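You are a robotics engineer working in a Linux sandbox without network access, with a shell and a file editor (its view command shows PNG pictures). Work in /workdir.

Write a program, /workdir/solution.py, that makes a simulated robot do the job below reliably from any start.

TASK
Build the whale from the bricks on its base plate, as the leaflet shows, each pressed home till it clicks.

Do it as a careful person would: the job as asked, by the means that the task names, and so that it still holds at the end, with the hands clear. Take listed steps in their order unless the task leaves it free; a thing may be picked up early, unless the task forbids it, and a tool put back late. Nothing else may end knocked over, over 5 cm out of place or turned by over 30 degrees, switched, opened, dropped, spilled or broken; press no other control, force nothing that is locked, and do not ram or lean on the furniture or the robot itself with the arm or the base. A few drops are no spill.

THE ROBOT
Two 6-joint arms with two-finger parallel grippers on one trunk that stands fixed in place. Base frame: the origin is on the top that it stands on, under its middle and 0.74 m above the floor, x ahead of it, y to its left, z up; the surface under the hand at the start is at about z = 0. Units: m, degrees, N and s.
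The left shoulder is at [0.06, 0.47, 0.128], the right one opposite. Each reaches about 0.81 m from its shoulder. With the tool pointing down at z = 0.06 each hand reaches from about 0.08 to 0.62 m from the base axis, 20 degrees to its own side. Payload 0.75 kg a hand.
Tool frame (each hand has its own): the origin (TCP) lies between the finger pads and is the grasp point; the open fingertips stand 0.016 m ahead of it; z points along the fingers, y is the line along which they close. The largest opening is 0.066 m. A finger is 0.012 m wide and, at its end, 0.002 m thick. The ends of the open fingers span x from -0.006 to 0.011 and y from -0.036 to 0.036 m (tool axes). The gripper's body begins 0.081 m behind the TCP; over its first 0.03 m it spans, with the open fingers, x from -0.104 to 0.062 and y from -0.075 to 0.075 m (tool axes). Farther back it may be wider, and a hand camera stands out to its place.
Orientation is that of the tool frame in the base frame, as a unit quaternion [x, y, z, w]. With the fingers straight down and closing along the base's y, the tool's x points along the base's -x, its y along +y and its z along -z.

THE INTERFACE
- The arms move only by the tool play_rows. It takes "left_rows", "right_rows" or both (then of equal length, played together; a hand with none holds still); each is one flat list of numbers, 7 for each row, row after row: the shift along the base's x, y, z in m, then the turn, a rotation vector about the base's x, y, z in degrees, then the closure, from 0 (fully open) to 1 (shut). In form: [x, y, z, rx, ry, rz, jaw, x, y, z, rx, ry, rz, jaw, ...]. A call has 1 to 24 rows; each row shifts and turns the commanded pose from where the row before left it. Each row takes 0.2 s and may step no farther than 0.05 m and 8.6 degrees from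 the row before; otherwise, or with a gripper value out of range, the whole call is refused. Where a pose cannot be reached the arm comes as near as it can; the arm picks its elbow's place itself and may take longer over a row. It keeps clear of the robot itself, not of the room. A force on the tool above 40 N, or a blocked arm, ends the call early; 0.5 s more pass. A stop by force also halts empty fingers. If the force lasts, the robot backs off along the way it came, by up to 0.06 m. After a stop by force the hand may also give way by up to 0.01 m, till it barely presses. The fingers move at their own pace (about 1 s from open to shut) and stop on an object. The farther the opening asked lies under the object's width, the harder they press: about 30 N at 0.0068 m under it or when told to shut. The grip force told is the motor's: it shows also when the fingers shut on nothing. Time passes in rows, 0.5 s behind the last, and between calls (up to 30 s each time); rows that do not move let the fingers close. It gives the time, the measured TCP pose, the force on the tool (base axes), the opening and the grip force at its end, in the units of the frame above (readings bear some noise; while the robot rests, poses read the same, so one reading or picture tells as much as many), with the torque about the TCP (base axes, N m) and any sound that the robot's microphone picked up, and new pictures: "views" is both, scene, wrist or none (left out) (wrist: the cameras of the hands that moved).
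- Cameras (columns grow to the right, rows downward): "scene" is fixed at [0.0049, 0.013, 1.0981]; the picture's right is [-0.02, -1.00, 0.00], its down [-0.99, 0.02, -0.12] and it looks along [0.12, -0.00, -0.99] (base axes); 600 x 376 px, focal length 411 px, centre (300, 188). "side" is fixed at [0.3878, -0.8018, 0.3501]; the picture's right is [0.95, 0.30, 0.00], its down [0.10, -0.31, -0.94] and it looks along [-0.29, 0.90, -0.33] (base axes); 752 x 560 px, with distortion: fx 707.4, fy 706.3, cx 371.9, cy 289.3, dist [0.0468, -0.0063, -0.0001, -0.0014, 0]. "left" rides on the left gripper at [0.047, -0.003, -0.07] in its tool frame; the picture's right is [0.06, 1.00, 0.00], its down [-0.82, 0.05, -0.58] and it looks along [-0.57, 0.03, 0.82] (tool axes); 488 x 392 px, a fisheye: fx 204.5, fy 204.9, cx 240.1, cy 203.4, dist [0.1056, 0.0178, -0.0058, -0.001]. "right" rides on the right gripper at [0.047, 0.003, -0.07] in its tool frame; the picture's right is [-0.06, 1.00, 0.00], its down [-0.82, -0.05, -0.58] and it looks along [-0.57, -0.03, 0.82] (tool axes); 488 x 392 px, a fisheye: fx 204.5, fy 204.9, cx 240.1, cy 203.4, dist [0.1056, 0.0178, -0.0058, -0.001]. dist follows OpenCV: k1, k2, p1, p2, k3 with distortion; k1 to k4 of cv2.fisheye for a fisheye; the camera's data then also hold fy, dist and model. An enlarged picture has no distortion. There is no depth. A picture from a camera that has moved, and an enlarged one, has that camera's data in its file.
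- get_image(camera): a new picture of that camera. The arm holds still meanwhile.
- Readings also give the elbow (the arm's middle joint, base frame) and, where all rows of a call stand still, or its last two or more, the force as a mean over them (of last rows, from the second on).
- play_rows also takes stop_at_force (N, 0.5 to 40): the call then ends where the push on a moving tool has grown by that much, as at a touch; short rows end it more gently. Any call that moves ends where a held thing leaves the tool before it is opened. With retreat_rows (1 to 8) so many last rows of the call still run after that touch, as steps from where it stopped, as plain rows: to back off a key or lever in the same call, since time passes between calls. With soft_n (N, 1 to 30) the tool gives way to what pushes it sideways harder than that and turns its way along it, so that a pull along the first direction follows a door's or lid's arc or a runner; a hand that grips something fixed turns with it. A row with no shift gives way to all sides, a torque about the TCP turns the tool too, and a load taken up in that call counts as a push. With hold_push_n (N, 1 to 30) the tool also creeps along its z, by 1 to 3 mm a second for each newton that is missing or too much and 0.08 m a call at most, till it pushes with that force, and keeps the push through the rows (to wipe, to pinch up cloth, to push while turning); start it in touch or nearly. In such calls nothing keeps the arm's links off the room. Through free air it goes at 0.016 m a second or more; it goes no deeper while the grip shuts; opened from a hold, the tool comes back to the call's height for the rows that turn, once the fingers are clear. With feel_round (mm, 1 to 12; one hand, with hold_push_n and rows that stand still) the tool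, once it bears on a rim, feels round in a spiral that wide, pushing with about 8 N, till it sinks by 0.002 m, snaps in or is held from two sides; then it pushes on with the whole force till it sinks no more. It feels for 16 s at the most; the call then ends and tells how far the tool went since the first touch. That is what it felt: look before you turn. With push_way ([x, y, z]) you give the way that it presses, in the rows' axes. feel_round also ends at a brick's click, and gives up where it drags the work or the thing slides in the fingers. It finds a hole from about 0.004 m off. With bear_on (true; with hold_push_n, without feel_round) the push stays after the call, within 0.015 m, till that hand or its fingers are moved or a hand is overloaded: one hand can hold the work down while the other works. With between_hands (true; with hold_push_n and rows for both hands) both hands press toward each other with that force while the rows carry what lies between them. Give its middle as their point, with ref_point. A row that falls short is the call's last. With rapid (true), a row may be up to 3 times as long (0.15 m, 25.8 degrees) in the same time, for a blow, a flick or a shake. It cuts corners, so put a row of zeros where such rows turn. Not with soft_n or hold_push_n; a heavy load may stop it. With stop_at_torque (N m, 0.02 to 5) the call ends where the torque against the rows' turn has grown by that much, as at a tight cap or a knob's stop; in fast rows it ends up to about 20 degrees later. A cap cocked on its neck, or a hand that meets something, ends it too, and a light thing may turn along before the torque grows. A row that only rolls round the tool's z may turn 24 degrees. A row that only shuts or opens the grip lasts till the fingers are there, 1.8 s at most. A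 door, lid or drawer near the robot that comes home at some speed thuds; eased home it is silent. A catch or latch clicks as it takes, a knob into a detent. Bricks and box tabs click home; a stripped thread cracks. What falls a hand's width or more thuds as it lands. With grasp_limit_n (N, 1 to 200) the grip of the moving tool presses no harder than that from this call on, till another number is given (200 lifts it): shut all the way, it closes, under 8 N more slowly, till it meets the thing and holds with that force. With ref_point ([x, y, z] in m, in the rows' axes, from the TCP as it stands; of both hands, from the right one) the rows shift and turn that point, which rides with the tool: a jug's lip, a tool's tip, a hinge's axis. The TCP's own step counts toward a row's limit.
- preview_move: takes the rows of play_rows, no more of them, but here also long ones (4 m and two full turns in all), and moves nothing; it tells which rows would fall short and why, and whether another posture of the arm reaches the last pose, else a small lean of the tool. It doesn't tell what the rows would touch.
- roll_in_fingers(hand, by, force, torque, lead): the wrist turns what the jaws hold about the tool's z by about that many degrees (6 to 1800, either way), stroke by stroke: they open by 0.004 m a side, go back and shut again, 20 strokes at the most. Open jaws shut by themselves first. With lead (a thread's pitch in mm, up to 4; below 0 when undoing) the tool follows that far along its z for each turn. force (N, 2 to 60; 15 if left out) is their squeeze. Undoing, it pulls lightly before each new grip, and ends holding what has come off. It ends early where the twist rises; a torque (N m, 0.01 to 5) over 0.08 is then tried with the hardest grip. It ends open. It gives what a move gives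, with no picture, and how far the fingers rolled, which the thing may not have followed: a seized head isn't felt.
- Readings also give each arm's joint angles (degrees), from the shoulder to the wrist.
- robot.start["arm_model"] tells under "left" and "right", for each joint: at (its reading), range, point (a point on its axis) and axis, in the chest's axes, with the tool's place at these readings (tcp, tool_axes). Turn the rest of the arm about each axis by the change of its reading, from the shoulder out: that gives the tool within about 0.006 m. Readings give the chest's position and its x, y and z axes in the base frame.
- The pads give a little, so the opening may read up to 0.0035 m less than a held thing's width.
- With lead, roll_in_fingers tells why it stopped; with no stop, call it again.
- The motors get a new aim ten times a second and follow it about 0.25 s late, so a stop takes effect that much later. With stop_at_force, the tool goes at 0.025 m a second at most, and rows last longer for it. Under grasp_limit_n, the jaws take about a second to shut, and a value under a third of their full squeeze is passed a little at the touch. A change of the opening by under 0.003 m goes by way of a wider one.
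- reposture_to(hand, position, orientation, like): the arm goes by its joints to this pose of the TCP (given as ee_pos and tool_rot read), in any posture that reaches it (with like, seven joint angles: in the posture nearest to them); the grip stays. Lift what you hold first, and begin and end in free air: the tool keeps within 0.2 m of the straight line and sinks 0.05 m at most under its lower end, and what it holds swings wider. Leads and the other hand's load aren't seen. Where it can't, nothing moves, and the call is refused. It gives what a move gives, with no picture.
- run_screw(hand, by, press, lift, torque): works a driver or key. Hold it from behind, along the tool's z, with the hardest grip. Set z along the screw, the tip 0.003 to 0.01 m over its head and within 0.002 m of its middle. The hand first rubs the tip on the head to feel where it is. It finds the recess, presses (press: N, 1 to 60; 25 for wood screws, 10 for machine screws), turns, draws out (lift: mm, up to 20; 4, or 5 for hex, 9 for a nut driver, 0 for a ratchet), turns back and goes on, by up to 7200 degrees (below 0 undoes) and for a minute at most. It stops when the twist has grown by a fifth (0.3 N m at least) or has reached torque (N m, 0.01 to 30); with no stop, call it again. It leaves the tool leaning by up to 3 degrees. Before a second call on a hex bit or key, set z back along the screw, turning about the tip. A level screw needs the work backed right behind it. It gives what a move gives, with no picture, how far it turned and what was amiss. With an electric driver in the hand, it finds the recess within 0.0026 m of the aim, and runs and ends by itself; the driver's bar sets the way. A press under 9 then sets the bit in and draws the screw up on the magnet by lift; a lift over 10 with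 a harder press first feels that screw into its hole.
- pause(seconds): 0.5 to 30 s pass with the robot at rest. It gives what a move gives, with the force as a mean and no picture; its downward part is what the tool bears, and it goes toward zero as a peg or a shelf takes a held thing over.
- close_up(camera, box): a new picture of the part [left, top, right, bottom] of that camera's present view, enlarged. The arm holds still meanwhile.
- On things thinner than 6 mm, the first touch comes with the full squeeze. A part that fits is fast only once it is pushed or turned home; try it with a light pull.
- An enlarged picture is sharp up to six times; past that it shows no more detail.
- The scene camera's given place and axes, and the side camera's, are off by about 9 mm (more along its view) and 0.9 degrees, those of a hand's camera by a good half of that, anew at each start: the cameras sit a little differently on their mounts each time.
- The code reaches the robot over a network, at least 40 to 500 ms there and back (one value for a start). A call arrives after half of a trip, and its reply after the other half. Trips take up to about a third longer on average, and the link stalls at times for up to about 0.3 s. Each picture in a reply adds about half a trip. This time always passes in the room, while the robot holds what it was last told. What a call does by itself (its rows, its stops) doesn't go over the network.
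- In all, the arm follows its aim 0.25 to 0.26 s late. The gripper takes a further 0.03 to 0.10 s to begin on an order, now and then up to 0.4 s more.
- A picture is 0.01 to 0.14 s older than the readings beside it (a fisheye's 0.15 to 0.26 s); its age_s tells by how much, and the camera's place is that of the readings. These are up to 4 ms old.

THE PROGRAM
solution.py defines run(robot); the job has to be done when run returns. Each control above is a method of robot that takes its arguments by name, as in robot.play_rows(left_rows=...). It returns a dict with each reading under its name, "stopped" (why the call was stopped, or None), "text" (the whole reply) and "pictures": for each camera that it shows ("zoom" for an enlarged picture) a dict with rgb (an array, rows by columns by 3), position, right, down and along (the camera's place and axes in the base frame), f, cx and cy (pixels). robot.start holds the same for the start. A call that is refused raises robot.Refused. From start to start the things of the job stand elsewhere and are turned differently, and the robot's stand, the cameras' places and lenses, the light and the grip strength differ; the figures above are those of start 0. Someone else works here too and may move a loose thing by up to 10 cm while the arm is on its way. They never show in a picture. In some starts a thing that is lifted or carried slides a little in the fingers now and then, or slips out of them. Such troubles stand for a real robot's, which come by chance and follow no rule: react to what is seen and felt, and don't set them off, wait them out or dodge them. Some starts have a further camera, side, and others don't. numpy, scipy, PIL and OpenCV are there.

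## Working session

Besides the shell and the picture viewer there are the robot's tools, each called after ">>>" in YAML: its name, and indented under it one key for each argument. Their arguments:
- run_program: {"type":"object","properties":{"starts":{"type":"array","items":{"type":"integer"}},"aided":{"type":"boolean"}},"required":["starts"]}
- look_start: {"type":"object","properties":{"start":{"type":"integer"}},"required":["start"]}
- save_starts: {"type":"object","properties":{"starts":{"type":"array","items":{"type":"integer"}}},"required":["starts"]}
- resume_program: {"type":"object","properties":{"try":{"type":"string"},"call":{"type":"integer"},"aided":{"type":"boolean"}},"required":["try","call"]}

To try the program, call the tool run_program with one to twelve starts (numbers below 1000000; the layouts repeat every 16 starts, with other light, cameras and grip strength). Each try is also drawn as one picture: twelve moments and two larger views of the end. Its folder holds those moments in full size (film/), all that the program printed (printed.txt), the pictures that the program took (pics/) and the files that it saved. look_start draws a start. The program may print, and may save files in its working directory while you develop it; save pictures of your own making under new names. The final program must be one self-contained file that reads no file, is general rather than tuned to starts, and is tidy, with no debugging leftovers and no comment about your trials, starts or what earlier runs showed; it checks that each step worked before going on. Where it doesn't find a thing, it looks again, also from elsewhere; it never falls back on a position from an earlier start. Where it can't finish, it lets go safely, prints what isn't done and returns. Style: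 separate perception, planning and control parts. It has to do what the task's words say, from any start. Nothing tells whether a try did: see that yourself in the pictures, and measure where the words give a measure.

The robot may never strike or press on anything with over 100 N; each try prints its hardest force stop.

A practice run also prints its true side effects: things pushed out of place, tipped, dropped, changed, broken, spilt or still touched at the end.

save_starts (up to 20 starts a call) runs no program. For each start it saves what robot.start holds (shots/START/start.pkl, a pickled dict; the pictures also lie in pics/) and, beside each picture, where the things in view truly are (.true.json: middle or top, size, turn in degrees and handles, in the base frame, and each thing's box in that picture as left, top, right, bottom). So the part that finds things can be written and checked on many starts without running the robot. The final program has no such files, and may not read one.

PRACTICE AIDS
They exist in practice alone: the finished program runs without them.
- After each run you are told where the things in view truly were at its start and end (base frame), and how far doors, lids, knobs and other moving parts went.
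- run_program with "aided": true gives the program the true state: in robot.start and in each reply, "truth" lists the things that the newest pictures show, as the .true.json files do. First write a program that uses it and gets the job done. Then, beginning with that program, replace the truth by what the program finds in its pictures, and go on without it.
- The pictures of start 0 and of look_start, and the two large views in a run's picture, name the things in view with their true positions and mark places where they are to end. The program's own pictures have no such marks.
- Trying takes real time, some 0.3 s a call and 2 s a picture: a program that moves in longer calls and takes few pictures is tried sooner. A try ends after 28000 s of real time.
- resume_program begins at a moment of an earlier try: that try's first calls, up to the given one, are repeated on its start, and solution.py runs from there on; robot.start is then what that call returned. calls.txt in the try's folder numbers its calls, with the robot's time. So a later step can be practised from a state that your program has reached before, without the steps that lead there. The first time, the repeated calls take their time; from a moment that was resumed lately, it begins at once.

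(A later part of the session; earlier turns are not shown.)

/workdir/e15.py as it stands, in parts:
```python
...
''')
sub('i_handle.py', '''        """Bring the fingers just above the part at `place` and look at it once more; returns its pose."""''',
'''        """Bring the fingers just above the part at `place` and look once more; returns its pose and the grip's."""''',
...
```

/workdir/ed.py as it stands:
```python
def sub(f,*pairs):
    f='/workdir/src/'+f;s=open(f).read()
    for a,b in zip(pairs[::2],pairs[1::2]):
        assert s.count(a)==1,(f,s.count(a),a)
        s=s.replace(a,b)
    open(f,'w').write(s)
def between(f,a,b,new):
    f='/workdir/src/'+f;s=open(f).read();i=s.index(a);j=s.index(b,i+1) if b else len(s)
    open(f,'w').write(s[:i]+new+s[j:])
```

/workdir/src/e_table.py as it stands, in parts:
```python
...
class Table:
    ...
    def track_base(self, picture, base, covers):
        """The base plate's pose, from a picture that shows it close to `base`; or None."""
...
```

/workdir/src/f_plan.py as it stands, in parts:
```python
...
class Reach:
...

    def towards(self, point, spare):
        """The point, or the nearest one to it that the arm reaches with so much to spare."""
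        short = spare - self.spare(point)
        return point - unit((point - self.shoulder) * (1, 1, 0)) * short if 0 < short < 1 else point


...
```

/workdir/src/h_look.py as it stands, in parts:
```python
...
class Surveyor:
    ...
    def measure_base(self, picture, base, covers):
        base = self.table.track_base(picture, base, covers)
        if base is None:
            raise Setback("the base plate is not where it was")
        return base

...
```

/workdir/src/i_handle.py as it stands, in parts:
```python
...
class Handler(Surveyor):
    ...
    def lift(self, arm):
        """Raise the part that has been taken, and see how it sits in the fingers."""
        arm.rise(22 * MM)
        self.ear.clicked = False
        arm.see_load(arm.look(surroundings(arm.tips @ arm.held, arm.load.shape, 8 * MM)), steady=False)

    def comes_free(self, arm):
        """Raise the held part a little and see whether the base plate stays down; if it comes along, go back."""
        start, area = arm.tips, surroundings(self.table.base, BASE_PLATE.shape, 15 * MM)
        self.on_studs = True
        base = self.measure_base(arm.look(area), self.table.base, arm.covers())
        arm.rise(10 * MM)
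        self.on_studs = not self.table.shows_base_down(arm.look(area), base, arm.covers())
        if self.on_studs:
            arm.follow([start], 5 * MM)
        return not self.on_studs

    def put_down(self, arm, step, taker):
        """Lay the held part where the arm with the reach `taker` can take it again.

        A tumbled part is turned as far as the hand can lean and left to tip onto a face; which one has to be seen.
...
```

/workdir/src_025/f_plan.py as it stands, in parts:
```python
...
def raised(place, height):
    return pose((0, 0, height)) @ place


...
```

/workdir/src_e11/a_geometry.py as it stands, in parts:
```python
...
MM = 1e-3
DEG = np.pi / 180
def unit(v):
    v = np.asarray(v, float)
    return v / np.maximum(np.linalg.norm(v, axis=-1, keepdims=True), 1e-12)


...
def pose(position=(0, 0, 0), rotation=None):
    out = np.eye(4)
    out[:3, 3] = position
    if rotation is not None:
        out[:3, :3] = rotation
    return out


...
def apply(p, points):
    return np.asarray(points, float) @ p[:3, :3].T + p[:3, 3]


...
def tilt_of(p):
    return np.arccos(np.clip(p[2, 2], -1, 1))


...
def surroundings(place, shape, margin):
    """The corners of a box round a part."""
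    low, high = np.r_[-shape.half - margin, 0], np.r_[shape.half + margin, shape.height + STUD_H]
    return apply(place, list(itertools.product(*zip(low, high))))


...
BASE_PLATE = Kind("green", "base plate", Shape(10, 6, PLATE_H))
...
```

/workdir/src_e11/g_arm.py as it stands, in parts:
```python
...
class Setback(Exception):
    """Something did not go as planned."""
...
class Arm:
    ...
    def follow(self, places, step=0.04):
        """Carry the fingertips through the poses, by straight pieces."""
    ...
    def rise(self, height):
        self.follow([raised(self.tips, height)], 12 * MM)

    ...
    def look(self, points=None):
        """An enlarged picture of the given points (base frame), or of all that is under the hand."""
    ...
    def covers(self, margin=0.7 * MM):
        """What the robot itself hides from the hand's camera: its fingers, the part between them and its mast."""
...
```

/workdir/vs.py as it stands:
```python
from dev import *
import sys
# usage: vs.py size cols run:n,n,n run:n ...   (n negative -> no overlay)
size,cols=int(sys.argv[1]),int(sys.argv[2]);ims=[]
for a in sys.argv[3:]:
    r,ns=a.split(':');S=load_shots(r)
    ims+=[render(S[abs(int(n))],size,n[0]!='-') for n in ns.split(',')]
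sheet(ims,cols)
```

```bash
cd /workdir && python3 - <<'E'
import json,numpy as np
for s in range(16):
    d=json.load(open(f'/workdir/shots/{s}/pics/000_scene.true.json')); d=d if isinstance(d,list) else d['things']
    for t in d:
        if 'board' in t['name'] or 'leaflet' in t['name']: continue
        a=np.radians(t['yaw']);R=np.array([[np.cos(a),-np.sin(a)],[np.sin(a),np.cos(a)]])
        P=np.array([(x,y) for x in np.linspace(-.5,.5,9) for y in (-.5,0,.5)])*t['size'][:2]@R.T+t['centre'][:2]
        for sy in (.47,-.47):
            r=np.linalg.norm(P-(.06,sy),axis=1).min()
            if r<0.15: print(s,t['name'],t['centre'],t['yaw'],round(r*1000))
E
sed -n 200,476p src/f_plan.py
```

```text
1 light blue round brick [0.147, 0.327, 0.012] -168.0 147
2 blue two-by-two sloped brick [0.169, 0.373, 0.012] -115.0 126
5 grey two-by-six building plate [0.162, -0.348, 0.005] -118.0 109
6 blue two-by-four brick [0.179, -0.347, 0.02] -95.0 136
8 blue two-by-two sloped brick [0.205, 0.465, 0.012] -179.0 129
9 white two-by-four brick [0.239, 0.484, 0.012] 5.0 148
11 blue two-by-four building plate [0.215, 0.495, 0.005] -110.0 129
        ways.append((0, low, 90, 2))
    else:
        ways += [(x, z, 90, odd) for x, z, _, odd in ways]
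    if shape.form == "round":
        ways += [(x, z, turn + skew, odd + 1) for x, z, turn, odd in ways for skew in (22.5, 45, 67.5)]
    grasps = []
    for (x, z, turn, odd), back, lean in itertools.product(ways, (0, 180), (0, -20, 20)):
        if not (plain_only and (odd or lean)):
            tips = hand_down(x, 0, z + 0.7 * MM * (lean != 0), (turn + back) * DEG)
            grasps.append(Grasp(tips @ pose(rotation=rot((0, lean * DEG, 0))), odd + 2 * (lean != 0)))
    return grasps


def touches_of(shape, place):
    """Where shut fingertips can drag the part at `place`: amid its studs or, oddly, on a corner stud or leaning."""
    spots = [((shape.studs[:, 0].mean() + PITCH / 2 * (shape.columns % 2), 0, shape.height), 0)]
    ends = np.abs(shape.studs[:, 0])
    spots += [((*stud, shape.height + STUD_H), 3) for stud in shape.studs[ends > ends.max() - MM]]
    touches = []
    for (spot, odd), turn, lean in itertools.product(spots, range(0, 360, 30), (0, -MOST_LEAN, MOST_LEAN)):
        tips = hand_down(*apply(place, spot), yaw_of(place) + turn * DEG) @ pose(rotation=rot((0, lean, 0)))
        touches.append(Grasp(inverse(place) @ tips, odd + (lean != 0)))
    return touches


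def holds_on(shape, place):
    """Where the fingers can squeeze a part that lies anyhow: the spot and the direction in its frame, and its width."""
    middle, (along, across, _) = np.array([0, 0, shape.height / 2]), np.eye(3)
    if shape.form == "round":
        level = unit(np.cross((0, 0, 1), place[2, :3] + 0.01 * along))
        return [(middle, way, 2 * PITCH) for way in (level, np.cross((0, 0, 1), level))]
    shift = max(shape.half[0] - 12 * MM, 7 * MM) * (shape.form != "slope")
    holds = [(middle + along * off, across, 2 * PITCH) for off in {0, -shift, shift}]
    if shape.columns * PITCH < OPEN_WIDTH:
        spot = np.array([0, 0, SLOPE_LIP / 2]) if shape.form == "slope" else middle
        shift = min(shift, 7 * MM)
        holds += [(spot + across * off, along, shape.columns * PITCH) for off in {0, -shift, shift}]
    return holds


def rescue_grasps(shape, place):
    """Grasps for a part that lies awry at `place`.

    The hand leans steeply only to turn a tumbled part back over, and reaches past the middle of a round part,
    which would else be squeezed out.
    """
    grasps, leans = [], [0, -12, 12, -25, 25] + [-38, 38, -43, 43, -49, 49] * int(tilt_of(place) > 60 * DEG)
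    past = 4 * MM * (shape.form == "round")
    for (spot, way, width), sign, lean, depth in itertools.product(holds_on(shape, place), (1, -1), leans, (-4, 0, 4)):
        across = sign * place[:3, :3] @ way
        roll = np.arcsin(across[2])
        if abs(roll) < 50 * DEG:
            turn = rot((-np.clip(roll, -MOST_LEAN, MOST_LEAN), 0, 0)) @ rot((0, lean * DEG, 0))
            tips = hand_down(*apply(place, spot), np.arctan2(-across[0], across[1]))
            grip = inverse(place) @ tips @ pose(turn[:, 2] * depth * MM, turn)
            held = inverse(pose(grip[:3, 2] * (1, 1, 0) * past) @ grip)
            slant, tilt_left = np.pi - tilt_of(held), tilt_of(laying(shape, held) @ held)
            shallow = (depth < 0) * (1 if shape.height > PLATE_H else 4)
            oddities = 1 + 6 * (slant + abs(roll)) + 15 * tilt_left + 2.5 * (abs(lean) > 25) + spot[:2].any() + shallow
            grasps.append(Grasp(inverse(held), oddities, width))
    return grasps


def laying(shape, held, steepest=STEEPEST_LEAN):
    """The fingertips' pose over a spot on the floor that lays a held part there, as upright as the hand may lean.

    A plate that would tip back onto its studs is let go a little higher up, where the hand can lean farther.
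    """
    roll, needed = np.clip(np.arcsin(held[1, 2]), -MOST_LEAN, MOST_LEAN), np.arctan2(held[0, 2], -held[2, 2])
    for most in np.r_[np.arange(min(abs(needed) - 20 * DEG, steepest), MOST_LEAN, -2 * DEG), MOST_LEAN]:
        tips = hand_down(0, 0, 0, 0) @ pose(rotation=rot((-roll, 0, 0)) @ rot((0, np.clip(needed, -most, most), 0)))
        lowest = apply(tips, np.r_[apply(held, shape.corners), finger_points(2 * PITCH)])[:, 2].min()
        fall = max(-board_room(raised(tips, Board.FLOOR - lowest)), 0)
        if fall == 0 or (shape.height == PLATE_H and abs(needed) - most > 55 * DEG and fall < MOST_FALL):
            break
    return inverse(flat_pose(*(tips @ held)[:2, 3], lowest - 1.05 * fall, np.arctan2(held[1, 0], held[1, 1]))) @ tips


def free_shifts(shape, place, obstacles, lengths, margin):
    """The shifts of these lengths by which a thing can slide on; if it is tilted, also off what it lies on."""
    feet, shares = apply(place, ring_round(shape)), np.linspace(0.2, 1, 5)[:, None, None]
    if tilt_of(place) > 1 * DEG:
        margin = np.minimum(obstacles.rooms(feet) - 3 * MM, margin)
    return [length * way for length in lengths for way in circle(12)[0]
            if (obstacles.rooms(feet + shares * length * way) > margin).all()]


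def want_of(amount, enough):
    """A cost that rises from 0 to 1 as an amount falls from enough to nothing."""
    return np.maximum(1 - amount / enough, 0) ** 2


def shortfall(clearances, enough, way):
    """How much clearance is missing at the worst spot of a route; near its ends no more is asked than they allow."""
    wanted = np.minimum(clearances[0] + way / 2, clearances[-1] + way[::-1] / 2)
    return np.maximum(np.minimum(wanted, enough) - clearances, 0).max()


class Planner:
    """Weighs the ways to do a step. A cost is infinite where a thing can't be done."""

    LEAST_ROOM = 2.0 * MM
    MOST_STRAIN = 1.6
    HOVER = 35 * MM

    def __init__(self, table, reaches):
        self.table, self.reaches = table, reaches
        self.low, self.tall = low_obstacles(table, reaches), tall_obstacles(table, reaches)

    def elbow_room(self, tips):
        """How far the hand stays from the tall things."""
        return self.tall.room(apply(tips, hand_points(Grasp.OPENINGS[0])))

    def strain(self, reach, tips):
        """The cost of working with the hand there: for a stretched, folded or twisted arm and tall things close by."""
        spare, leeway = reach.spare(reach.under_wrist(raised(tips, 25 * MM))), reach.leeway(tips)
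        twist = reach.wrist_turn(tips)
        if spare < 3 * MM or leeway < 0 or twist > reach.MOST_TWIST or board_room(tips) < 0:
            return np.inf
        room = self.elbow_room(tips)
        if room < 2 * MM:
            return np.inf
        return (3 * want_of(spare, 55 * MM) + 3 * want_of(leeway, 20 * MM) + 2.5 * want_of(room, 30 * MM)
                + 0.1 * twist + want_of(reach.MOST_TWIST - twist, 13 * DEG))

    def attainable(self, reach, tips):
        """Whether the hand can get there at all, without the margins that a plan keeps."""
        return (reach.spare(reach.under_wrist(raised(tips, 10 * MM))) > 0
                and abs(reach.twist(tips)) < reach.MOST_TWIST + 6 * DEG
                and self.tall.room(apply(tips, hand_points(2 * PITCH))) > 0)

    def seating(self, reach, step, grip):
        """The cost of seating a part that is held at `grip` (fingertips in its frame), and the seat's best turn."""
        options = []
        for turn in np.arange(0, 2 * np.pi - 1e-3, step.kind.shape.symmetry):
            seat = step.seat @ flat_pose(0, 0, 0, turn)
            if abs((inverse(step.seat) @ seat @ grip)[1, 1]) > 0.9:
                options.append((self.strain(reach, self.table.base @ seat @ grip), seat))
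        return min(options, key=lambda option: option[0], default=(np.inf, step.seat))

    def best_seater(self, step):
        """The least cost of seating the step's part, with the arm and the grip that have it."""
        grips = [grasp.tips for grasp in grasps_of(step.kind.shape, plain_only=True)]
        return min(((self.seating(reach, step, grip)[0], reach, grip) for reach in self.reaches for grip in grips),
                   key=lambda option: option[0])

    def taking(self, reach, grasp, place, obstacles, wanted_room=LEAST_ROOM):
        """The cost of taking the part at `place` with that grasp; sets the grasp's opening."""
        cost = self.strain(reach, place @ grasp.tips)
        if cost == np.inf or (reach.caution and self.elbow_room(place @ grasp.tips) < reach.caution):
            return np.inf
        room = grasp.fit_in(place, obstacles)
        return cost + 2 * want_of(room, 6 * MM) if room >= wanted_room else np.inf

    def fetching(self, step, part, reaches, relay_cost, wanted_room):
        """The best way to take the part: (arm's reach, grasp, whether it goes straight to its seat), or None."""
        obstacles = low_obstacles(self.table, self.reaches, part)
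        place = self.table.standing(part.pose)
        by_relay = relay_cost + self.best_seater(step)[0]
        best, best_cost = None, np.inf
        for reach in reaches:
            for grasp in grasps_of(step.kind.shape):
                direct = self.seating(reach, step, grasp.tips)[0] if grasp.plain else np.inf
                cost = min(direct, by_relay + 0.3 * grasp.oddities)
                cost += self.taking(reach, grasp, place, obstacles, wanted_room)
                if cost < best_cost:
                    best, best_cost = (reach, grasp, direct <= by_relay), cost
        return best

    def rescuing(self, shape, place):
        """The best way to take a part that lies awry: (arm's reach, grasp), or None."""
        floor = floor_at(self.table.board, place[:3, 3])
        options = [(self.taking(reach, grasp, place, self.low, 0.5 * MM) + 0.5 * grasp.oddities, reach, grasp)
                   for grasp in rescue_grasps(shape, place) for reach in self.reaches
                   if apply(place @ grasp.tips, hand_points(grasp.opening))[:, 2].min() > floor + MM]
        cost, *way = min(options, key=lambda option: option[0], default=(np.inf,))
        return way if cost < np.inf else None

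    def viewpoint(self, point, vantages):
        """The arm's reach and hand pose for a look at that point, if possible not from one of the earlier vantages."""
        options = []
        for reach, yaw in itertools.product(self.reaches, np.arange(-180, 180, 45) * DEG):
            for back in (0.0, 0.04, 0.08):
                at = np.r_[point[:2] - back * np.array([np.cos(yaw), np.sin(yaw)]), LOOSE_TOP + self.HOVER]
                tips = hand_down(*reach.towards(at, 15 * MM), yaw)
                eye = apply(tips, CAMERA_FROM_TIPS)
                screened = MAST.hides(eye, point + circle(8)[0] * PITCH + (0, 0, PLATE_H)).mean()
                cost = self.strain(reach, tips) + 30 * np.linalg.norm((tips[:3, 3] - point)[:2]) + 10 * screened
                stale = sum(want_of(np.linalg.norm(eye - vantage), 0.1) for vantage in vantages)
                options.append((cost + 3 * stale, reach, tips))
        cost, reach, tips = min(options, key=lambda option: option[0])
        return (reach, tips) if cost < np.inf else (None, None)

    def room_for(self, shape, place, grip):
        """The clearance round a part that is put down there, and round the fingers that let go of it."""
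        opening = 2 * shape.half[np.argmax(np.abs(grip[:2, 1]))] + 12 * MM
        return self.low.room(np.r_[apply(place, ring_round(shape)), apply(place @ grip, hand_points(opening))])

    def free_spot(self, step, grip, giver, taker, origin):
        """Where the giver can put down a part that it holds at `grip` so that the taker can take it to its seat."""
        shape = step.kind.shape
        spots = np.array([(x, y, 0.0) for x in np.arange(0.04, 0.5, 0.012) for y in np.arange(-0.4, 0.41, 0.012)])
        spare = np.minimum(*(reach.spare(spots + (0, 0, 0.04)) for reach in (giver, taker)))
        room = np.minimum(self.low.room(spots[:, None]), self.tall.room(spots[:, None] + (0, 0, 0.1)) - 0.05)
        folded = np.linalg.norm((spots - taker.shoulder)[:, :2], axis=1) - taker.NEAREST_LOW.max()
        rough = (3 * want_of(spare, 55 * MM) + 3 * want_of(folded, 30 * MM) + 6 * want_of(room, shape.half[0] + 22 * MM)
                 + np.linalg.norm((spots - origin)[:, :2], axis=1))
        rough[(spare < 3 * MM) | (room < PITCH + 4 * MM)] = np.inf
        if board_room(grip) < 0:
            rough[[floor_at(self.table.board, spot) < Board.FLOOR for spot in spots]] = np.inf
        grasps = [grasp for grasp in grasps_of(shape, True) if self.seating(taker, step, grasp.tips)[0] < np.inf]
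        best, best_cost = None, np.inf
        for rank, index in enumerate(np.argsort(rough)[:np.isfinite(rough).sum():2]):
            if rank >= 30 and best is not None:
                break
            for yaw in np.arange(0, 360, 30) * DEG:
                place = self.table.standing(flat_pose(*spots[index], yaw))
                room = self.room_for(shape, place, grip)
                cost = 0.3 * rough[index] + self.strain(giver, place @ grip) + 6 * want_of(room, 18 * MM)
                if room > 4 * MM and cost < best_cost:
                    cost += min((self.taking(taker, grasp, place, self.low) for grasp in grasps), default=0.0)
                    if cost < best_cost:
                        best, best_cost = place, cost
        return best

    def better_place_for_base(self, steps, allowed):
        """A shift of the base plate, as short as will do, that brings these steps' seats into reach; or None."""
        def cost_at(shift):
            table = copy.copy(self.table)
            table.base = pose(shift) @ table.base
            planner = Planner(table, self.reaches)
            strain = max(min(planner.best_seater(step)[0], 10) for step in steps)
            return strain + 1.5 * (np.linalg.norm(shift) / allowed) ** 3

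        cost = cost_at(np.zeros(3))
        if cost < self.MOST_STRAIN:
            return None
        others = low_obstacles(self.table, self.reaches, self.table.assembly)
        lengths = np.arange(15 * MM, allowed + MM, 15 * MM)
        best = min(free_shifts(BASE_PLATE.shape, self.table.base, others, lengths, 3 * MM), key=cost_at, default=None)
        return best if best is not None and cost_at(best) < cost - 0.3 else None

    def dragging(self, place, touches, shift):
        """How to drag the thing at `place` by the shift with shut fingertips: the cost, the arm and the best grip."""
        options = [(np.inf, None, None)]
        for touch in touches:
            tips = place @ touch.tips
            lead = tips[:3, 3] - place[:3, 3]
            if self.low.room(apply(raised(tips, STUD_H + 4 * MM), hand_points(0.0))) > 8 * MM:
                cost = 30 * abs(np.cross(unit(shift), lead)[2]) - 10 * lead @ unit(shift) + 0.5 * touch.oddities
                for reach in self.reaches:
                    strain = self.strain(reach, tips) + self.strain(reach, pose(shift) @ tips)
                    options.append((cost + strain, reach, touch.tips))
        return min(options, key=lambda option: option[0])

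    def dragging_base(self, shift):
        """The arm's reach and the grip among the base plate's studs to drag it by the shift."""
        touches = [Grasp(hand_down(column * PITCH, row * PITCH, PLATE_H, turn * np.pi / 2), 0)
                   for column, row, turn in itertools.product(range(-4, 5), range(-2, 3), range(4))]
        return self.dragging(self.table.base, touches, shift)[1:]

    def freeing(self, shape, place):
        """How to drag a part to where the fingers get round it: (arm's reach, grip, shift), or None."""
        grasps = grasps_of(shape, plain_only=True)
        touches = [touch for touch in touches_of(shape, place)
                   if min(self.strain(reach, place @ touch.tips) for reach in self.reaches) < np.inf]
        best, best_cost = None, np.inf
        for shift in free_shifts(shape, place, self.low, np.array([25, 50, 80]) * MM, 0.0):
            there = self.table.standing(pose(shift) @ place)
            cost = 10 * np.linalg.norm(shift) + min(self.taking(reach, grasp, there, self.low, 4 * MM)
                                                    for reach in self.reaches for grasp in grasps)
            if cost < best_cost:
                strain, reach, grip = self.dragging(place, touches, shift)
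                if cost + strain < best_cost:
                    best, best_cost = (reach, grip, shift), cost + strain
        return best
```

```bash
cd /workdir && cat > e16.py <<'E'
from ed import *
sub('f_plan.py','''    def towards(self, point, spare):
''','''    def way_out(self, points):
        """The shift that takes a held thing with these corners clear of the arm's own column."""
        spokes = (points - self.shoulder) * (1, 1, 0)
        return unit(spokes.mean(0)) * max(self.NEAREST - np.linalg.norm(spokes, axis=1).min(), 0)

    def towards(self, point, spare):
''')
sub('i_handle.py','''        arm.rise(22 * MM)
        self.ear.clicked = False
''','''        away = arm.reach.way_out(apply(arm.tips @ arm.held, arm.load.shape.corners))
        arm.follow([raised(arm.tips, 13 * MM), pose(away) @ raised(arm.tips, 22 * MM)], 14 * MM)
        self.ear.clicked = False
''')
E
python3 e16.py; awk '$1>=770 && $1<=925' runs/037_start4/log.txt | grep -v follow | cut -c1-150 | head -70; python3 vs.py 380 4 037_start4:92,93,94,95
```

```text
  772   hop way [ 0.    0.32  0.   -0.27 -0.06  0.01] left [ 0.04 -0.12  0.03 -0.05  0.1   0.02] F [-0.5  0.5  3. ]
  772   #87 held
  772   held 0.52 slid (-0.4 0.0 0.4 | 0.1 -0.8 0.1) at [0.17 0.01 2.47]
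  772   base 0.58 moved (-0.4 0.4 -0.0 | 0.0 -0.0 0.0)
  772 lies (0.3 0.1 3.0 | 0.4 -0.8 -0.2) aside 0.40
  772 heard: click
  775   press 18 F [ 3.3  6.  23.2] click True
  780   #88 seat
  780   base 0.60 moved (0.4 -0.2 0.1 | -0.1 0.0 -0.0)
  780 lies (0.3 0.1 -0.8 | 1.1 0.3 0.0) aside 0.35
  780 SURE 0.58 gap -0.6 click True
  780 ==== STEP 5 blue 2x4 brick
  780 travel right (281 -182 66.4 y59 t0.0)
  784 rim (0.0 0.0 0.0 | 0.0 0.0 0.0)
  784   #89 scan
  784 scan [blue 2x4 brick 1.87 (284 -182 7.2 y59 t0.7)]
  784 plan right open 0.046 centred True direct True
  787   #90 take
  787 take 0.62 (-0.8 0.1 0.4 | -0.0 -0.1 0.1) [-0.87  0.04 -0.06  1.76 -1.67 -4.28] leeway 221
  792 grip 30.6 (-0.7 1.4 0.5 | 0.1 0.1 0.3)
  794   #91 held
  794   held 0.58 slid (-0.3 -0.2 -0.1 | 0.2 0.1 0.2) at [-1.16 -0.16  7.66]
  794 travel right (230 18 67.7 y100 t0.1)
  794 DROP row 6 of 13 [ 0.24 -0.03  0.08]
  797 SETBACK the right arm was stopped: seeded drop
  802 rim (1.0 0.0 0.0 | 0.0 0.0 0.0)
  802   #92 scan
  802 scan []
  802 travel right (300 -480 200.0 y-0 t0.0)
  809 travel left (230 19 82.0 y-80 t0.0)
  815   #93 base
  815 stray 0.60 (265 -90 27.5 y133 t37.1) 18 [((0, 180), 0.0, 0), ((20,), 0.28, 239), ((40, 90), 0.6, 200)]
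  815 lies (-110.4 -14.5 -12.5 | 6.2 -37.0 28.5) aside 123.64
  815 travel left (300 479 200.0 y-0 t0.0)
  839 travel right (268 -94 87.8 y130 t25.2)
  848   #94 take
  848 take 0.58 (-3.6 -1.1 0.2 | -3.9 2.2 1.3) [-0.87  0.05 -0.08  1.77 -1.65 -4.3 ] leeway 236
  854 grip 31.3 (0.6 1.8 -0.6 | 0.1 -0.1 0.4)
  854   #95 seat
  854   base 0.39 moved (-0.5 -2.7 1.2 | -4.5 1.2 -1.7)
  854 SETBACK the base plate is not where it was
  862 rim (-3.0 0.0 0.0 | 0.0 0.0 0.0)
  862   #96 scan
  862 scan [blue 2x2 brick 1.49 (201 -137 8.8 y64 t1.9)]
  862 travel right (300 -480 200.0 y-0 t0.0)
  872 travel left (228 15 82.0 y-78 t0.0)
  877   #97 base
  877 stray 0.40 (253 -55 55.2 y116 t38.6) 16 [((0, 180), 0.0, 0), ((20,), 0.12, 311), ((40, 90), 0.4, 323), ((140, 160), 0.4, 323), ((65, 115), 0.4, 
  877 travel left (240 4 100.0 y-105 t0.0)
  910   #98 base
  910 calib 0.54 False (233 -16 8.0 y102 t0.0) [-0.44  0.15  0.28 -2.25  0.61 -1.91]
  910 stray 0.47 (268 -103 39.5 y-52 t37.0) 16 [((0, 180), 0.05, 338), ((20,), 0.05, 338), ((40, 90), 0.46, 265), ((140, 160), 0.47, 273), ((65, 115),
  910 lies (-125.2 -16.9 -0.5 | -159.6 -37.7 -53.8) aside 137.98
  910 travel left (300 479 200.0 y-0 t0.0)
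```

View /workdir/v/l.png

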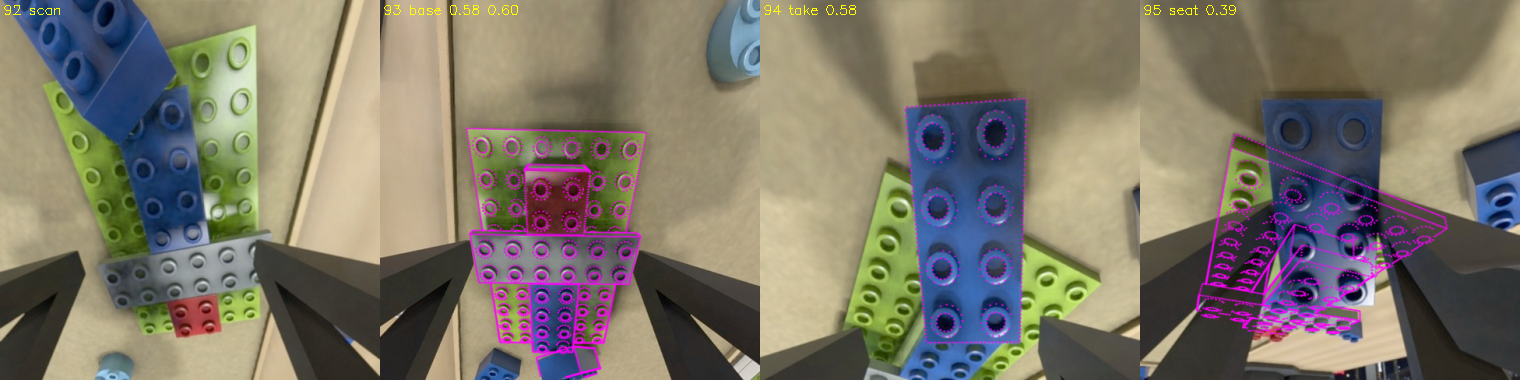

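```bash
cd /workdir && cat src/e_table.py
```

```text
# =============================================================================
# Perception: the map of the table
# =============================================================================

class Table:
    """What is known of the table: the board, the base plate with the steps done on it, and the loose parts."""

    SAME_PLACE = 22 * MM

    def __init__(self):
        self.board = self.base = self.overview = None
        self.built, self.loose = [], []
        self.scene_shift = np.eye(4)

    @property
    def assembly(self):
        return Body([(BASE_PLATE.shape, np.eye(4))] + [(step.kind.shape, step.seat) for step in self.built])

    def standing(self, place):
        """The pose of a thing that stands flat on whatever is under that place."""
        return upright(place, floor_at(self.board, place[:3, 3]))

    def parts_near(self, point, distance):
        return [part for part in self.loose if part.distance(point) < distance]

    def candidates(self, kind):
        """The loose parts that may be of that kind, the likeliest first."""
        return sorted((part for part in self.loose if part.doubt(kind) < 0.7), key=lambda part: part.doubt(kind))

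    def unclear(self, kind):
        """The loose things that have the colour of that kind, but aren't clearly any part lying flat."""
        return [part for part in self.loose
                if part.score < Sighting.CLEAR and colour_distance(part.tint, kind.colour) < 4]

    def count(self, kind):
        """How many loose parts are clearly of that kind."""
        return sum(part.kind is kind and part.score > Sighting.CLEAR for part in self.loose)

    def has_turned_up(self, kind, before):
        """Whether more parts of that kind are known than `before`, and all that the leaflet still asks for."""
        return self.count(kind) >= max(before + 1, sum(step.kind is kind for step in LEAFLET[len(self.built):]))

    def see_from_above(self, picture):
        """Take stock from the overhead picture."""
        picture.frame = self.scene_shift @ picture.frame
        board, score = find_board(picture)
        if score < FAIR_FIT:
            return
        self.board = upright(board, 0.0)
        fit = find_assembly(Ground(picture), self.assembly, self.base)
        covers = [(MAST, inverse(picture.frame), 6 * MM)]
        if fit.score > FAIR_FIT:
            if self.base is None or not alike(picture.frame @ fit.pose, self.base, 10 * MM):
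                self.base = self.standing(picture.frame @ fit.pose)
            covers.append((self.assembly, fit.pose, 3 * MM))
        hidden = cover(*covers)
        self.overview = Ground(picture, hidden)
        self._update(self.overview, find_parts(self.overview, self.board, hidden))
        shot("scene", picture, (self.assembly, fit), *[(p.kind.body, Fit(inverse(picture.frame) @ p.pose, p.score)) for p in self.loose if p.kind], board=self.board, built=len(self.built))  #DBG
        log("scene board %.2f %s base %.2f %s" % (score, show(self.board), fit.score, show(self.base)), self.loose)  #DBG

    def see_base(self, picture, covers, least=WEAK_FIT):
        """The fit of the base plate in a hand camera's picture, or None."""
        hidden = cover(*covers)
        fit = find_assembly(Ground(picture, hidden), self.assembly, self.base, hidden)
        shot("base", picture, (self.assembly, fit), covers=[(_desc(b), p, m) for b, p, m in covers], base=self.base, board=self.board)  #DBG
        return fit if fit.score > least else None

    def track_base(self, picture, base, covers):
        """The base plate's pose, from a picture that shows it close to `base`; or None."""
        whale, hidden = self.assembly, cover(*covers)
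        fit = fit_edges(picture, whale, inverse(picture.frame) @ base, information_of(8 * MM, 3 * DEG), hidden)
        if fit.score < 0.5:
            level = whale.corners()[:, 2].mean()
            fit = max(fit, fit_standing(picture, whale, base, level, 7 * MM, np.arange(-2, 3, 2) * DEG, hidden),
                      key=lambda item: item.score)
        shot("seat", picture, (whale, fit))  #DBG
        log("  base %.2f" % fit.score, "moved", show(difference(picture.frame @ fit.pose, base)))  #DBG
        if fit.score < (FAINT_FIT if alike(picture.frame @ fit.pose, base, 3 * MM, DEG) else FAIR_FIT):
            return None
        self.base = self.standing(picture.frame @ fit.pose)
        return picture.frame @ fit.pose

    def shows_base_down(self, picture, base, covers):
        """Whether the picture shows the base plate still standing at `base`, neither lifted nor tipped."""
        fit = fit_edges(picture, self.assembly, inverse(picture.frame) @ base, information_of(8 * MM, 3 * DEG),
                        cover(*covers))
        moved = difference(picture.frame @ fit.pose, base)
        log("base down %.2f" % fit.score, show(moved))  #DBG
        return fit.score >= WEAK_FIT and moved[2] <= 4 * MM and np.linalg.norm(moved[3:5]) <= 2.5 * DEG

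    def see_part(self, picture, covers, kind, place, flat):
        """The fit of a loose part that should lie at `place`, flat or otherwise."""
        hidden = cover(*covers, (self.assembly, inverse(picture.frame) @ self.base, -1 * MM))
        if not flat:
            return fit_awry(picture, kind, inverse(picture.frame) @ place, hidden)
        yaws = np.arange(-6, 7, 3) * DEG
        return fit_standing(picture, kind.body, place, kind.shape.height, 7 * MM, yaws, hidden, 0.6 * MM)

    def see_seated(self, picture, covers, step, base, height):
        """The fit of the step's part, which should lie about that high over its seat on the base plate at `base`."""
        base = inverse(picture.frame) @ base
        hidden = cover(*covers, (self.assembly, base, -0.3 * MM))
        return fit_near(picture, step.kind, [base @ step.seat @ pose((0, 0, height))], hidden, steady=True)

    def see_from_hand(self, picture, covers, middle, radius):
        """Take stock of what a hand camera shows round `middle`. Returns the sightings, nearest first."""
        hidden = cover(*covers, (self.assembly, inverse(picture.frame) @ self.base, 4 * MM))
        ground = Ground(picture, hidden, [middle[:2] - radius - 0.06, middle[:2] + radius + 0.06])
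        log("rim", show(difference(fit_rim(picture, self.board, hidden), self.board)))  #DBG
        self.board = fit_rim(picture, self.board, hidden)

        def wanted(point, whole):
            away = np.linalg.norm((point - middle)[:2])
            return away < (radius if whole or not self.parts_near(point, 45 * MM) else 45 * MM)

        sightings = find_parts(ground, self.board, hidden, wanted)
        sightings.sort(key=lambda part: part.distance(middle))
        self._update(ground, sightings)
        shot("scan", picture, *[(p.kind.body, Fit(inverse(picture.frame) @ p.pose, p.score)) for p in sightings if p.kind], covers=[(_desc(b), p, m) for b, p, m in covers], base=self.base, board=self.board, built=len(self.built), middle=middle, radius=radius)  #DBG
        log("scan", sightings)  #DBG
        return sightings

    def see_stray(self, picture, covers, kind, middle):
        """The pose of a part that lies awry near `middle`, on the table or on the whale; or None."""
        back, whale = inverse(picture.frame), self.assembly
        covers = covers + [(part.kind.body, back @ part.pose, 3 * MM) for part in self.parts_near(middle, 0.2)
                           if part.score > Sighting.CLEAR]
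        fit = fit_edges(picture, whale, back @ self.base, information_of(8 * MM, 3 * DEG), cover(*covers))
        base = fit.pose if fit.score > FAINT_FIT else back @ self.base
        built = [(Body(whale.members[1:]), base, 3 * MM)] if self.built else []
        area = [middle[:2] - 0.16, middle[:2] + 0.16]
        ground = Ground(picture, cover(*covers, *built), area)
        middles = [spot for spot in spots_of(ground, kind, floor_at(self.board, middle))
                   if not behind(self.board, spot)]
        if np.linalg.norm((middle - self.base[:3, 3])[:2]) < 0.1:
            studs = whale.studs()
            for x in np.arange(-60, 61, 20) * MM:
                tops = np.unique(studs[np.abs(studs[:, 0] - x) < PITCH, 2].round(4))[-2:]
                middles += [apply(picture.frame @ base, (x, 0, top + STUD_H + kind.shape.height / 2)) for top in tops]
        fit = find_stray(Ground(picture, cover(*covers), area), kind, middles, covers, (whale, base), self.board)
        shot("stray", picture, (kind.body, fit), covers=[(_desc(b), p, m) for b, p, m in covers], base=self.base, board=self.board, built=len(self.built), middle=middle, kind=kind.name)  #DBG
        log("stray %.2f" % fit.score, show(picture.frame @ fit.pose), len(middles), STRAYS); del STRAYS[:]  #DBG
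        place = picture.frame @ fit.pose
        return place if fit.score > FAIR_FIT and not behind(self.board, place[:3, 3]) else None

    def correct_overview(self, error):
        """The overhead camera sits a little off its given place: shift all that it has shown and will show."""
        shift = pose(np.r_[error[:2], 0])
        self.board, self.scene_shift = shift @ self.board, shift @ self.scene_shift
        for part in self.loose:
            part.pose = shift @ part.pose

    def _update(self, ground, sightings):
        """Strike out parts that are seen to be gone; a sighting replaces what was known of its place, if better."""
        self.loose = [part for part in self.loose if not ground.shows_bare(part.pose[:3, 3] + (0, 0, PLATE_H))]
        for sighting in sightings:
            same = self.parts_near(sighting.pose[:3, 3], self.SAME_PLACE if sighting.whole else 45 * MM)
            sure = [part.kind for part in same if part.inspected and part.score > Sighting.CLEAR]
            sighting.inspected = sighting.kind in sure
            if (sighting.whole or not same) and (ground.close or not sure):
                self.forget(*same)
                self.loose.append(sighting)

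    def forget(self, *parts):
        self.loose = [part for part in self.loose if part not in parts]

    def note(self, kind, place):
        """A part of that kind has been put down there; with no kind, something unknown has been felt there."""
        self.loose.insert(0, Sighting(place[:3, 3], np.zeros(3), {} if kind is None else {kind: (2.0, place)}))
```

```bash
cd /workdir && cat > e17.py <<'E'
from ed import *
sub('i_handle.py','''        """Raise the held part a little and see whether the base plate stays down; if it comes along, go back."""
        start, area = arm.tips, surroundings(self.table.base, BASE_PLATE.shape, 15 * MM)
        self.on_studs = True
        base = self.measure_base(arm.look(area), self.table.base, arm.covers())
        arm.rise(10 * MM)
''','''        """Raise the held part a little and see whether the base plate stays down; if it comes along, go back.

        Where the hand hides the base plate, only a part that leans too far to be on any studs counts as free.
        """
        start, area = arm.tips, surroundings(self.table.base, BASE_PLATE.shape, 15 * MM)
        base = self.table.track_base(arm.look(area), self.table.base, arm.covers())
        if base is None and tilt_of(start @ arm.held) > 15 * DEG:
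            return True
        self.on_studs = True
        if base is None:
            raise Setback("the base plate is not to be seen")
        arm.rise(10 * MM)
''')
E
python3 e17.py; awk '$1>=712 && $1<=925' runs/037_start16/log.txt | grep -v "follow\|rim" | cut -c1-230 | head -50; python3 vs.py 380 4 037_start16:133,134,135,136,137,138,139,140
```

```text
  718   #134 base
  718 calib 0.53 False (231 78 8.0 y-108 t0.0) [ 1.19  0.46 -0.06 -3.5   1.46  0.82]
  718 stray 0.30 (222 105 59.0 y-25 t73.8) 18 [((0, 180), 0.0, 0), ((20,), 0.0, 0), ((40, 90), 0.0, 0), ((140, 160), 0.0, 0), ((65, 115), 0.3, 234)]
  718 travel left (113 -14 66.4 y-90 t0.0)
  752   #135 scan
  752 scan [white round plate 1.78 (111 -13 0.3 y41 t0.7)]
  752 stray 0.00 (103 36 154.4 y-176 t35.0) 2 [((0, 180), 0.0, 0), ((20,), 0.0, 0), ((40, 90), 0.0, 0), ((140, 160), 0.0, 0), ((65, 115), 0.0, 0)]
  752 travel left (300 479 200.0 y-0 t0.0)
  767 travel right (113 -14 66.4 y90 t0.0)
  774   #136 scan
  774 scan [white round plate 1.71 (114 -9 1.8 y42 t0.3)]
  774 stray 0.00 (116 -60 155.0 y-3 t34.7) 0 [((0, 180), 0.0, 0), ((20,), 0.0, 0), ((40, 90), 0.0, 0), ((140, 160), 0.0, 0), ((65, 115), 0.0, 0)]
  774 travel right (300 -480 200.0 y-0 t0.0)
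  781   #137 scene
  781 scene board 0.78 (277 25 0.0 y-90 t0.0) base 0.48 (231 78 8.0 y-108 t0.0) [light blue round brick 1.75 (55 200 -0.3 y89 t0.9), white round plate 1.71 (114 -9 1.8 y42 t0.3), blue sloped brick 1.55 (368 298 4.5 y-88 t1.4)]
  781 travel left (280 50 130.0 y-45 t0.0)
  794   #138 scan
  794 scan []
  794 travel left (130 70 130.0 y-90 t0.0)
  798   #139 scan
  798 scan [white round plate 1.63 (112 -12 1.6 y40 t0.1)]
  798 travel left (400 460 130.0 y-0 t0.0)
  804   #140 scan
  804 scan []
  804 travel left (300 479 200.0 y-0 t0.0)
  806 travel right (280 -50 130.0 y45 t0.0)
  812   #141 scan
  812 scan []
  812 travel right (300 -480 200.0 y-0 t0.0)
  817 travel left (360 220 130.0 y-45 t0.0)
  821   #142 scan
  821 scan [blue sloped brick 1.69 (370 296 6.4 y-88 t1.1)]
  821 travel left (300 479 200.0 y-0 t0.0)
  825 travel right (130 -70 130.0 y90 t0.0)
  830   #143 scan
  830 scan [white round plate 1.56 (114 -11 2.8 y42 t0.2)]
  830 travel right (300 -480 200.0 y-0 t0.0)
  836 travel left (70 240 130.0 y-90 t0.0)
  840   #144 scan
  840 scan [light blue round brick 1.51 (56 196 -0.1 y-1 t0.9)]
  840 travel left (240 260 130.0 y-45 t0.0)
  844   #145 scan
  844 scan []
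  844 travel left (220 470 130.0 y-0 t0.0)
  847   #146 scan
  847 scan []
  847 travel left (300 479 200.0 y-0 t0.0)
  850 travel right (220 -470 130.0 y-0 t0.0)
  852   #147 scan
  852 scan []
```

View /workdir/v/l.png

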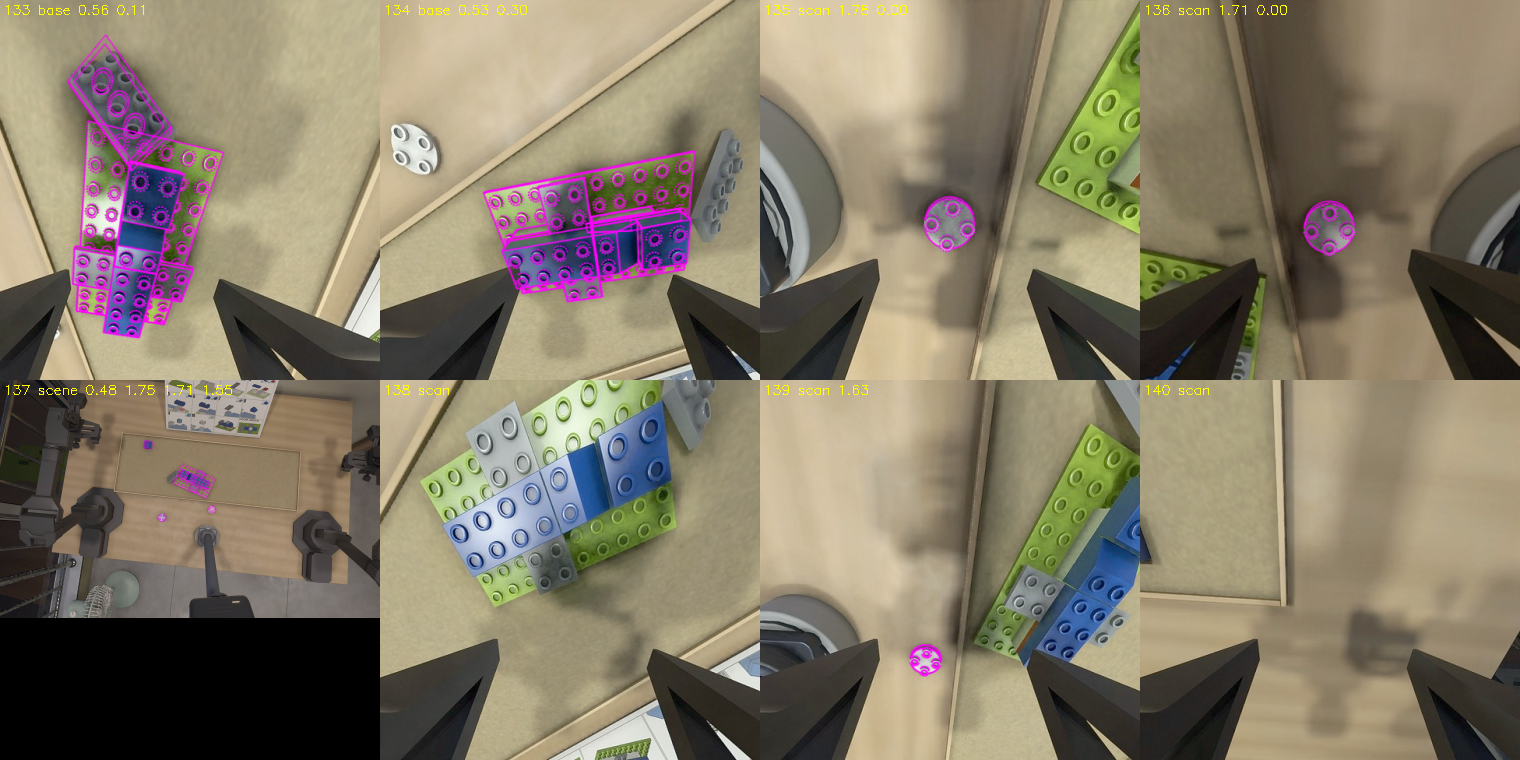

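```bash
cd /workdir && awk '/^def spots_of/{f=1} f' src/d_scan.py; cat t65.py | head -60; grep -n "def load\|def " dev.py
```

```text
def spots_of(ground, kind, floor):
    """Where the middle of a fallen part may be: in each patch of its colour, or all along a patch that is too large."""
    footprint, spots = 4 * np.prod(kind.shape.half), []
    for patch in ground.patches(ground.other):
        cells = ground.coloured(patch, kind.colour)
        area, own = patch.sum() * ground.CELL ** 2, cells.sum() * ground.CELL ** 2
        if area < 0.009 and own > 0.3 * min(area, footprint):
            pieces = [cells]
            if own > 1.8 * footprint:
                points = ground.points[cells] - ground.points[cells].mean(0)
                along = ground.points @ np.linalg.eigh(points.T @ points)[1][:, -1]
                pieces += [cells & (along < np.percentile(along[cells], 40)),
                           cells & (along > np.percentile(along[cells], 60))]
            spots += [ground.middle(piece, floor + height) for piece in pieces for height in (8 * MM, 20 * MM)]
    return spots


def attitudes(shape, tilt):
    """The distinct ways in which a part can be tipped by so many degrees, as poses about its middle."""
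    turns = np.arange(0, shape.symmetry - 1e-3, (30 if shape.form == "round" else 90) * DEG) if tilt % 180 else [0.0]
    return [pose(rotation=rot((tilt * DEG, 0, 0))) @ flat_pose(0, 0, -shape.height / 2, turn) for turn in turns]


def colour_doubt(ground, colour, outline):
    """What speaks against a part with that outline: bare ground or a wrong colour in it."""
    inside = outline & ground.visible
    if not inside.any():
        return 1.0
    tints = ground.tints[inside]
    return (0.5 * max(0.7 - ground.other[inside].mean(), 0) + paleness(tints, colour)
            + 0.1 * max(colour_distance(np.median(tints, 0), colour) - 2, 0))


def spill(ground, colour, outline, left_out):
    """How much of the ground round an outline has the part's colour too, so that the outline may be too small."""
    ring = grown(outline, 4) & ~grown(outline, 2) & ground.visible
    return ground.coloured(ring & ground.other & ~left_out, colour).sum() / max(ring.sum(), 1)


def find_stray(ground, kind, middles, covers, whale, board):
    """The fit of a part that has fallen and lies anyhow, with its middle near one of the given points.

    `whale` is the body and pose of what is built: the part can't lie inside it, nor where it is to be seen.
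    """
    picture, shape = ground.picture, kind.shape
    covered, hidden = cover(*covers), cover(*covers, (*whale, 1.0 * MM))
    on_whale = np.zeros_like(ground.visible)
    for built, seat in whale[0].members[1:]:
        on_whale |= ground.silhouette(single(built), picture.frame @ whale[1] @ seat)
    core = 0.5 * (shape.corners + shape.corners.mean(0)) * (1, 1, 0) + (0, 0, shape.height / 2)

    def doubts(fit):
        """What speaks against a fit: its colours, missing holes or studs, an odd lie, the whale showing through."""
        place = picture.frame @ fit.pose
        whole = len(visible_edges(picture, kind.body, fit.pose, None, 1.2 * MM)[0])
        framed = picture.contains(picture.project(apply(fit.pose, shape.corners))).mean() > 0.7
        inside = whale[0].contains(apply(inverse(whale[1]) @ fit.pose, core)).any()
        if fit.count < max(0.55 * whole, 60) or not framed or inside:
            return 1.0
        sunk = floor_at(board, place[:3, 3]) - apply(place, shape.corners)[:, 2].min()
        under = cover((kind.body, fit.pose, -1.5 * MM))
        shown = fit_edges(picture, *whale, information_of(0.2 * MM, 0.1 * DEG),
                          lambda points: covered(points) | ~under(points), widths=(0.3,))
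        outline, steepness = ground.silhouette(kind.body, place), np.clip(2.5 * (0.85 - place[2, 2]), 0, 1)
        return (colour_doubt(ground, kind.colour, outline) + max(sunk - 4 * MM, 0) / (40 * MM)
                + 0.8 * max(0.33 - (fit.kind_scores[1] or fit.kind_scores[2]), 0)
                + steepness * np.clip(spill(ground, kind.colour, outline, on_whale) - 0.02, 0.08, 0.25)
                + max(shown.score - 0.35, 0) * min(shown.count / 60, 1.5))

    step, spread, best = min(12 * DEG, 4 * MM / shape.half[0]), information_of(8 * MM, 10 * DEG), Fit(np.eye(4))
    for tilts in ((0, 180), (20,), (40, 90), (140, 160), (65, 115)):
        starts = []
        for tilt, middle in itertools.product(tilts, middles):
            yaws = np.arange(0, (2 * np.pi if tilt % 180 else shape.symmetry) - 1e-3, step)
            for attitude in attitudes(shape, tilt):
                body = Body([(shape, attitude)])
                found = search_edges(picture, body, inverse(picture.frame) @ pose(middle),
                                     0.7 * body.corners()[:, 2].max(), 15 * MM, yaws, cell=1.1 * MM, keep=2)
                starts += [(score, place @ attitude) for score, place in found]
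        for _, start in sorted(starts, key=lambda item: -item[0])[:30]:
            fit = fit_edges(picture, kind.body, start, spread, hidden, widths=(1.5, 1.0, 0.6, 0.3))
            if fit.score > best.score:
                fit.score -= doubts(fit)
                best = max(best, fit, key=lambda item: item.score)
        STRAYS.append((tilts, round(float(best.score), 2), best.count))  #DBG
        if best.score > 0.53:
            break
    return best
STRAYS = []  #DBG
from dev import *
import re
KINDS={k.name:k for k in LOOSE_KINDS};ims=[]
for run in sorted(glob.glob('runs/03[56]_start*')):
    S=load_shots(run[5:]);kind=None;L=open(run+'/log.txt').read().splitlines();stray=False
    for i,l in enumerate(L):
        if 'STEP 0' in l: kind=KINDS[l.split('STEP 0 ')[1]]
        m=re.match(r' *\d+ take ([\d.]+) \((.*?)\)',l)
        if m and float(m[1])<.55:
            n=int(re.search(r'#(\d+)',L[i-1])[1])
            try: sh=S[n]
            except: continue
            p=pic_of(sh);T=sh['items'][0][2];d=np.array([float(v) for v in m[2].replace('|','').split()])*np.r_[[MM]*3,[DEG]*3]
            guess=inverse(p.frame)@nudged(p.frame@T,-d);t0=time.time();f=fit_awry(p,kind,guess,None)
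            print(run[5:],n,kind.name,m[1],'-> %.2f'%f.score,show(difference(p.frame@f.pose,p.frame@guess)),'%.1fs'%(time.time()-t0))
            im=cv2.resize(draw(p,[(kind.body,f.pose,None)],1),(250,250));cv2.putText(im,'%s:%d %.2f'%(run[14:],n,f.score),(3,14),0,.5,(255,255,0),1);ims.append(im)
sheet(ims,6)
5:def shape_of(n):
11:def draw(pic,items,s=1,gamma=0.7):
17:def sheet(ims,cols,name='v/l.png',size=None):
23:def last(n=1): return sorted(glob.glob('/workdir/runs/*'),key=os.path.getmtime)[-n]
24:def mosaic(L):
30:def mosaic(L):
38:def kind_of(n):
42:def tints(g):
46:def load_shots(run):
49:def pic_of(s):
52:def body_of(d): return Fingers(d) if isinstance(d,float) else Body([(Shape(*m[:4]),m[4]) for m in d])
53:def render(s,size=None,overlay=True):
```

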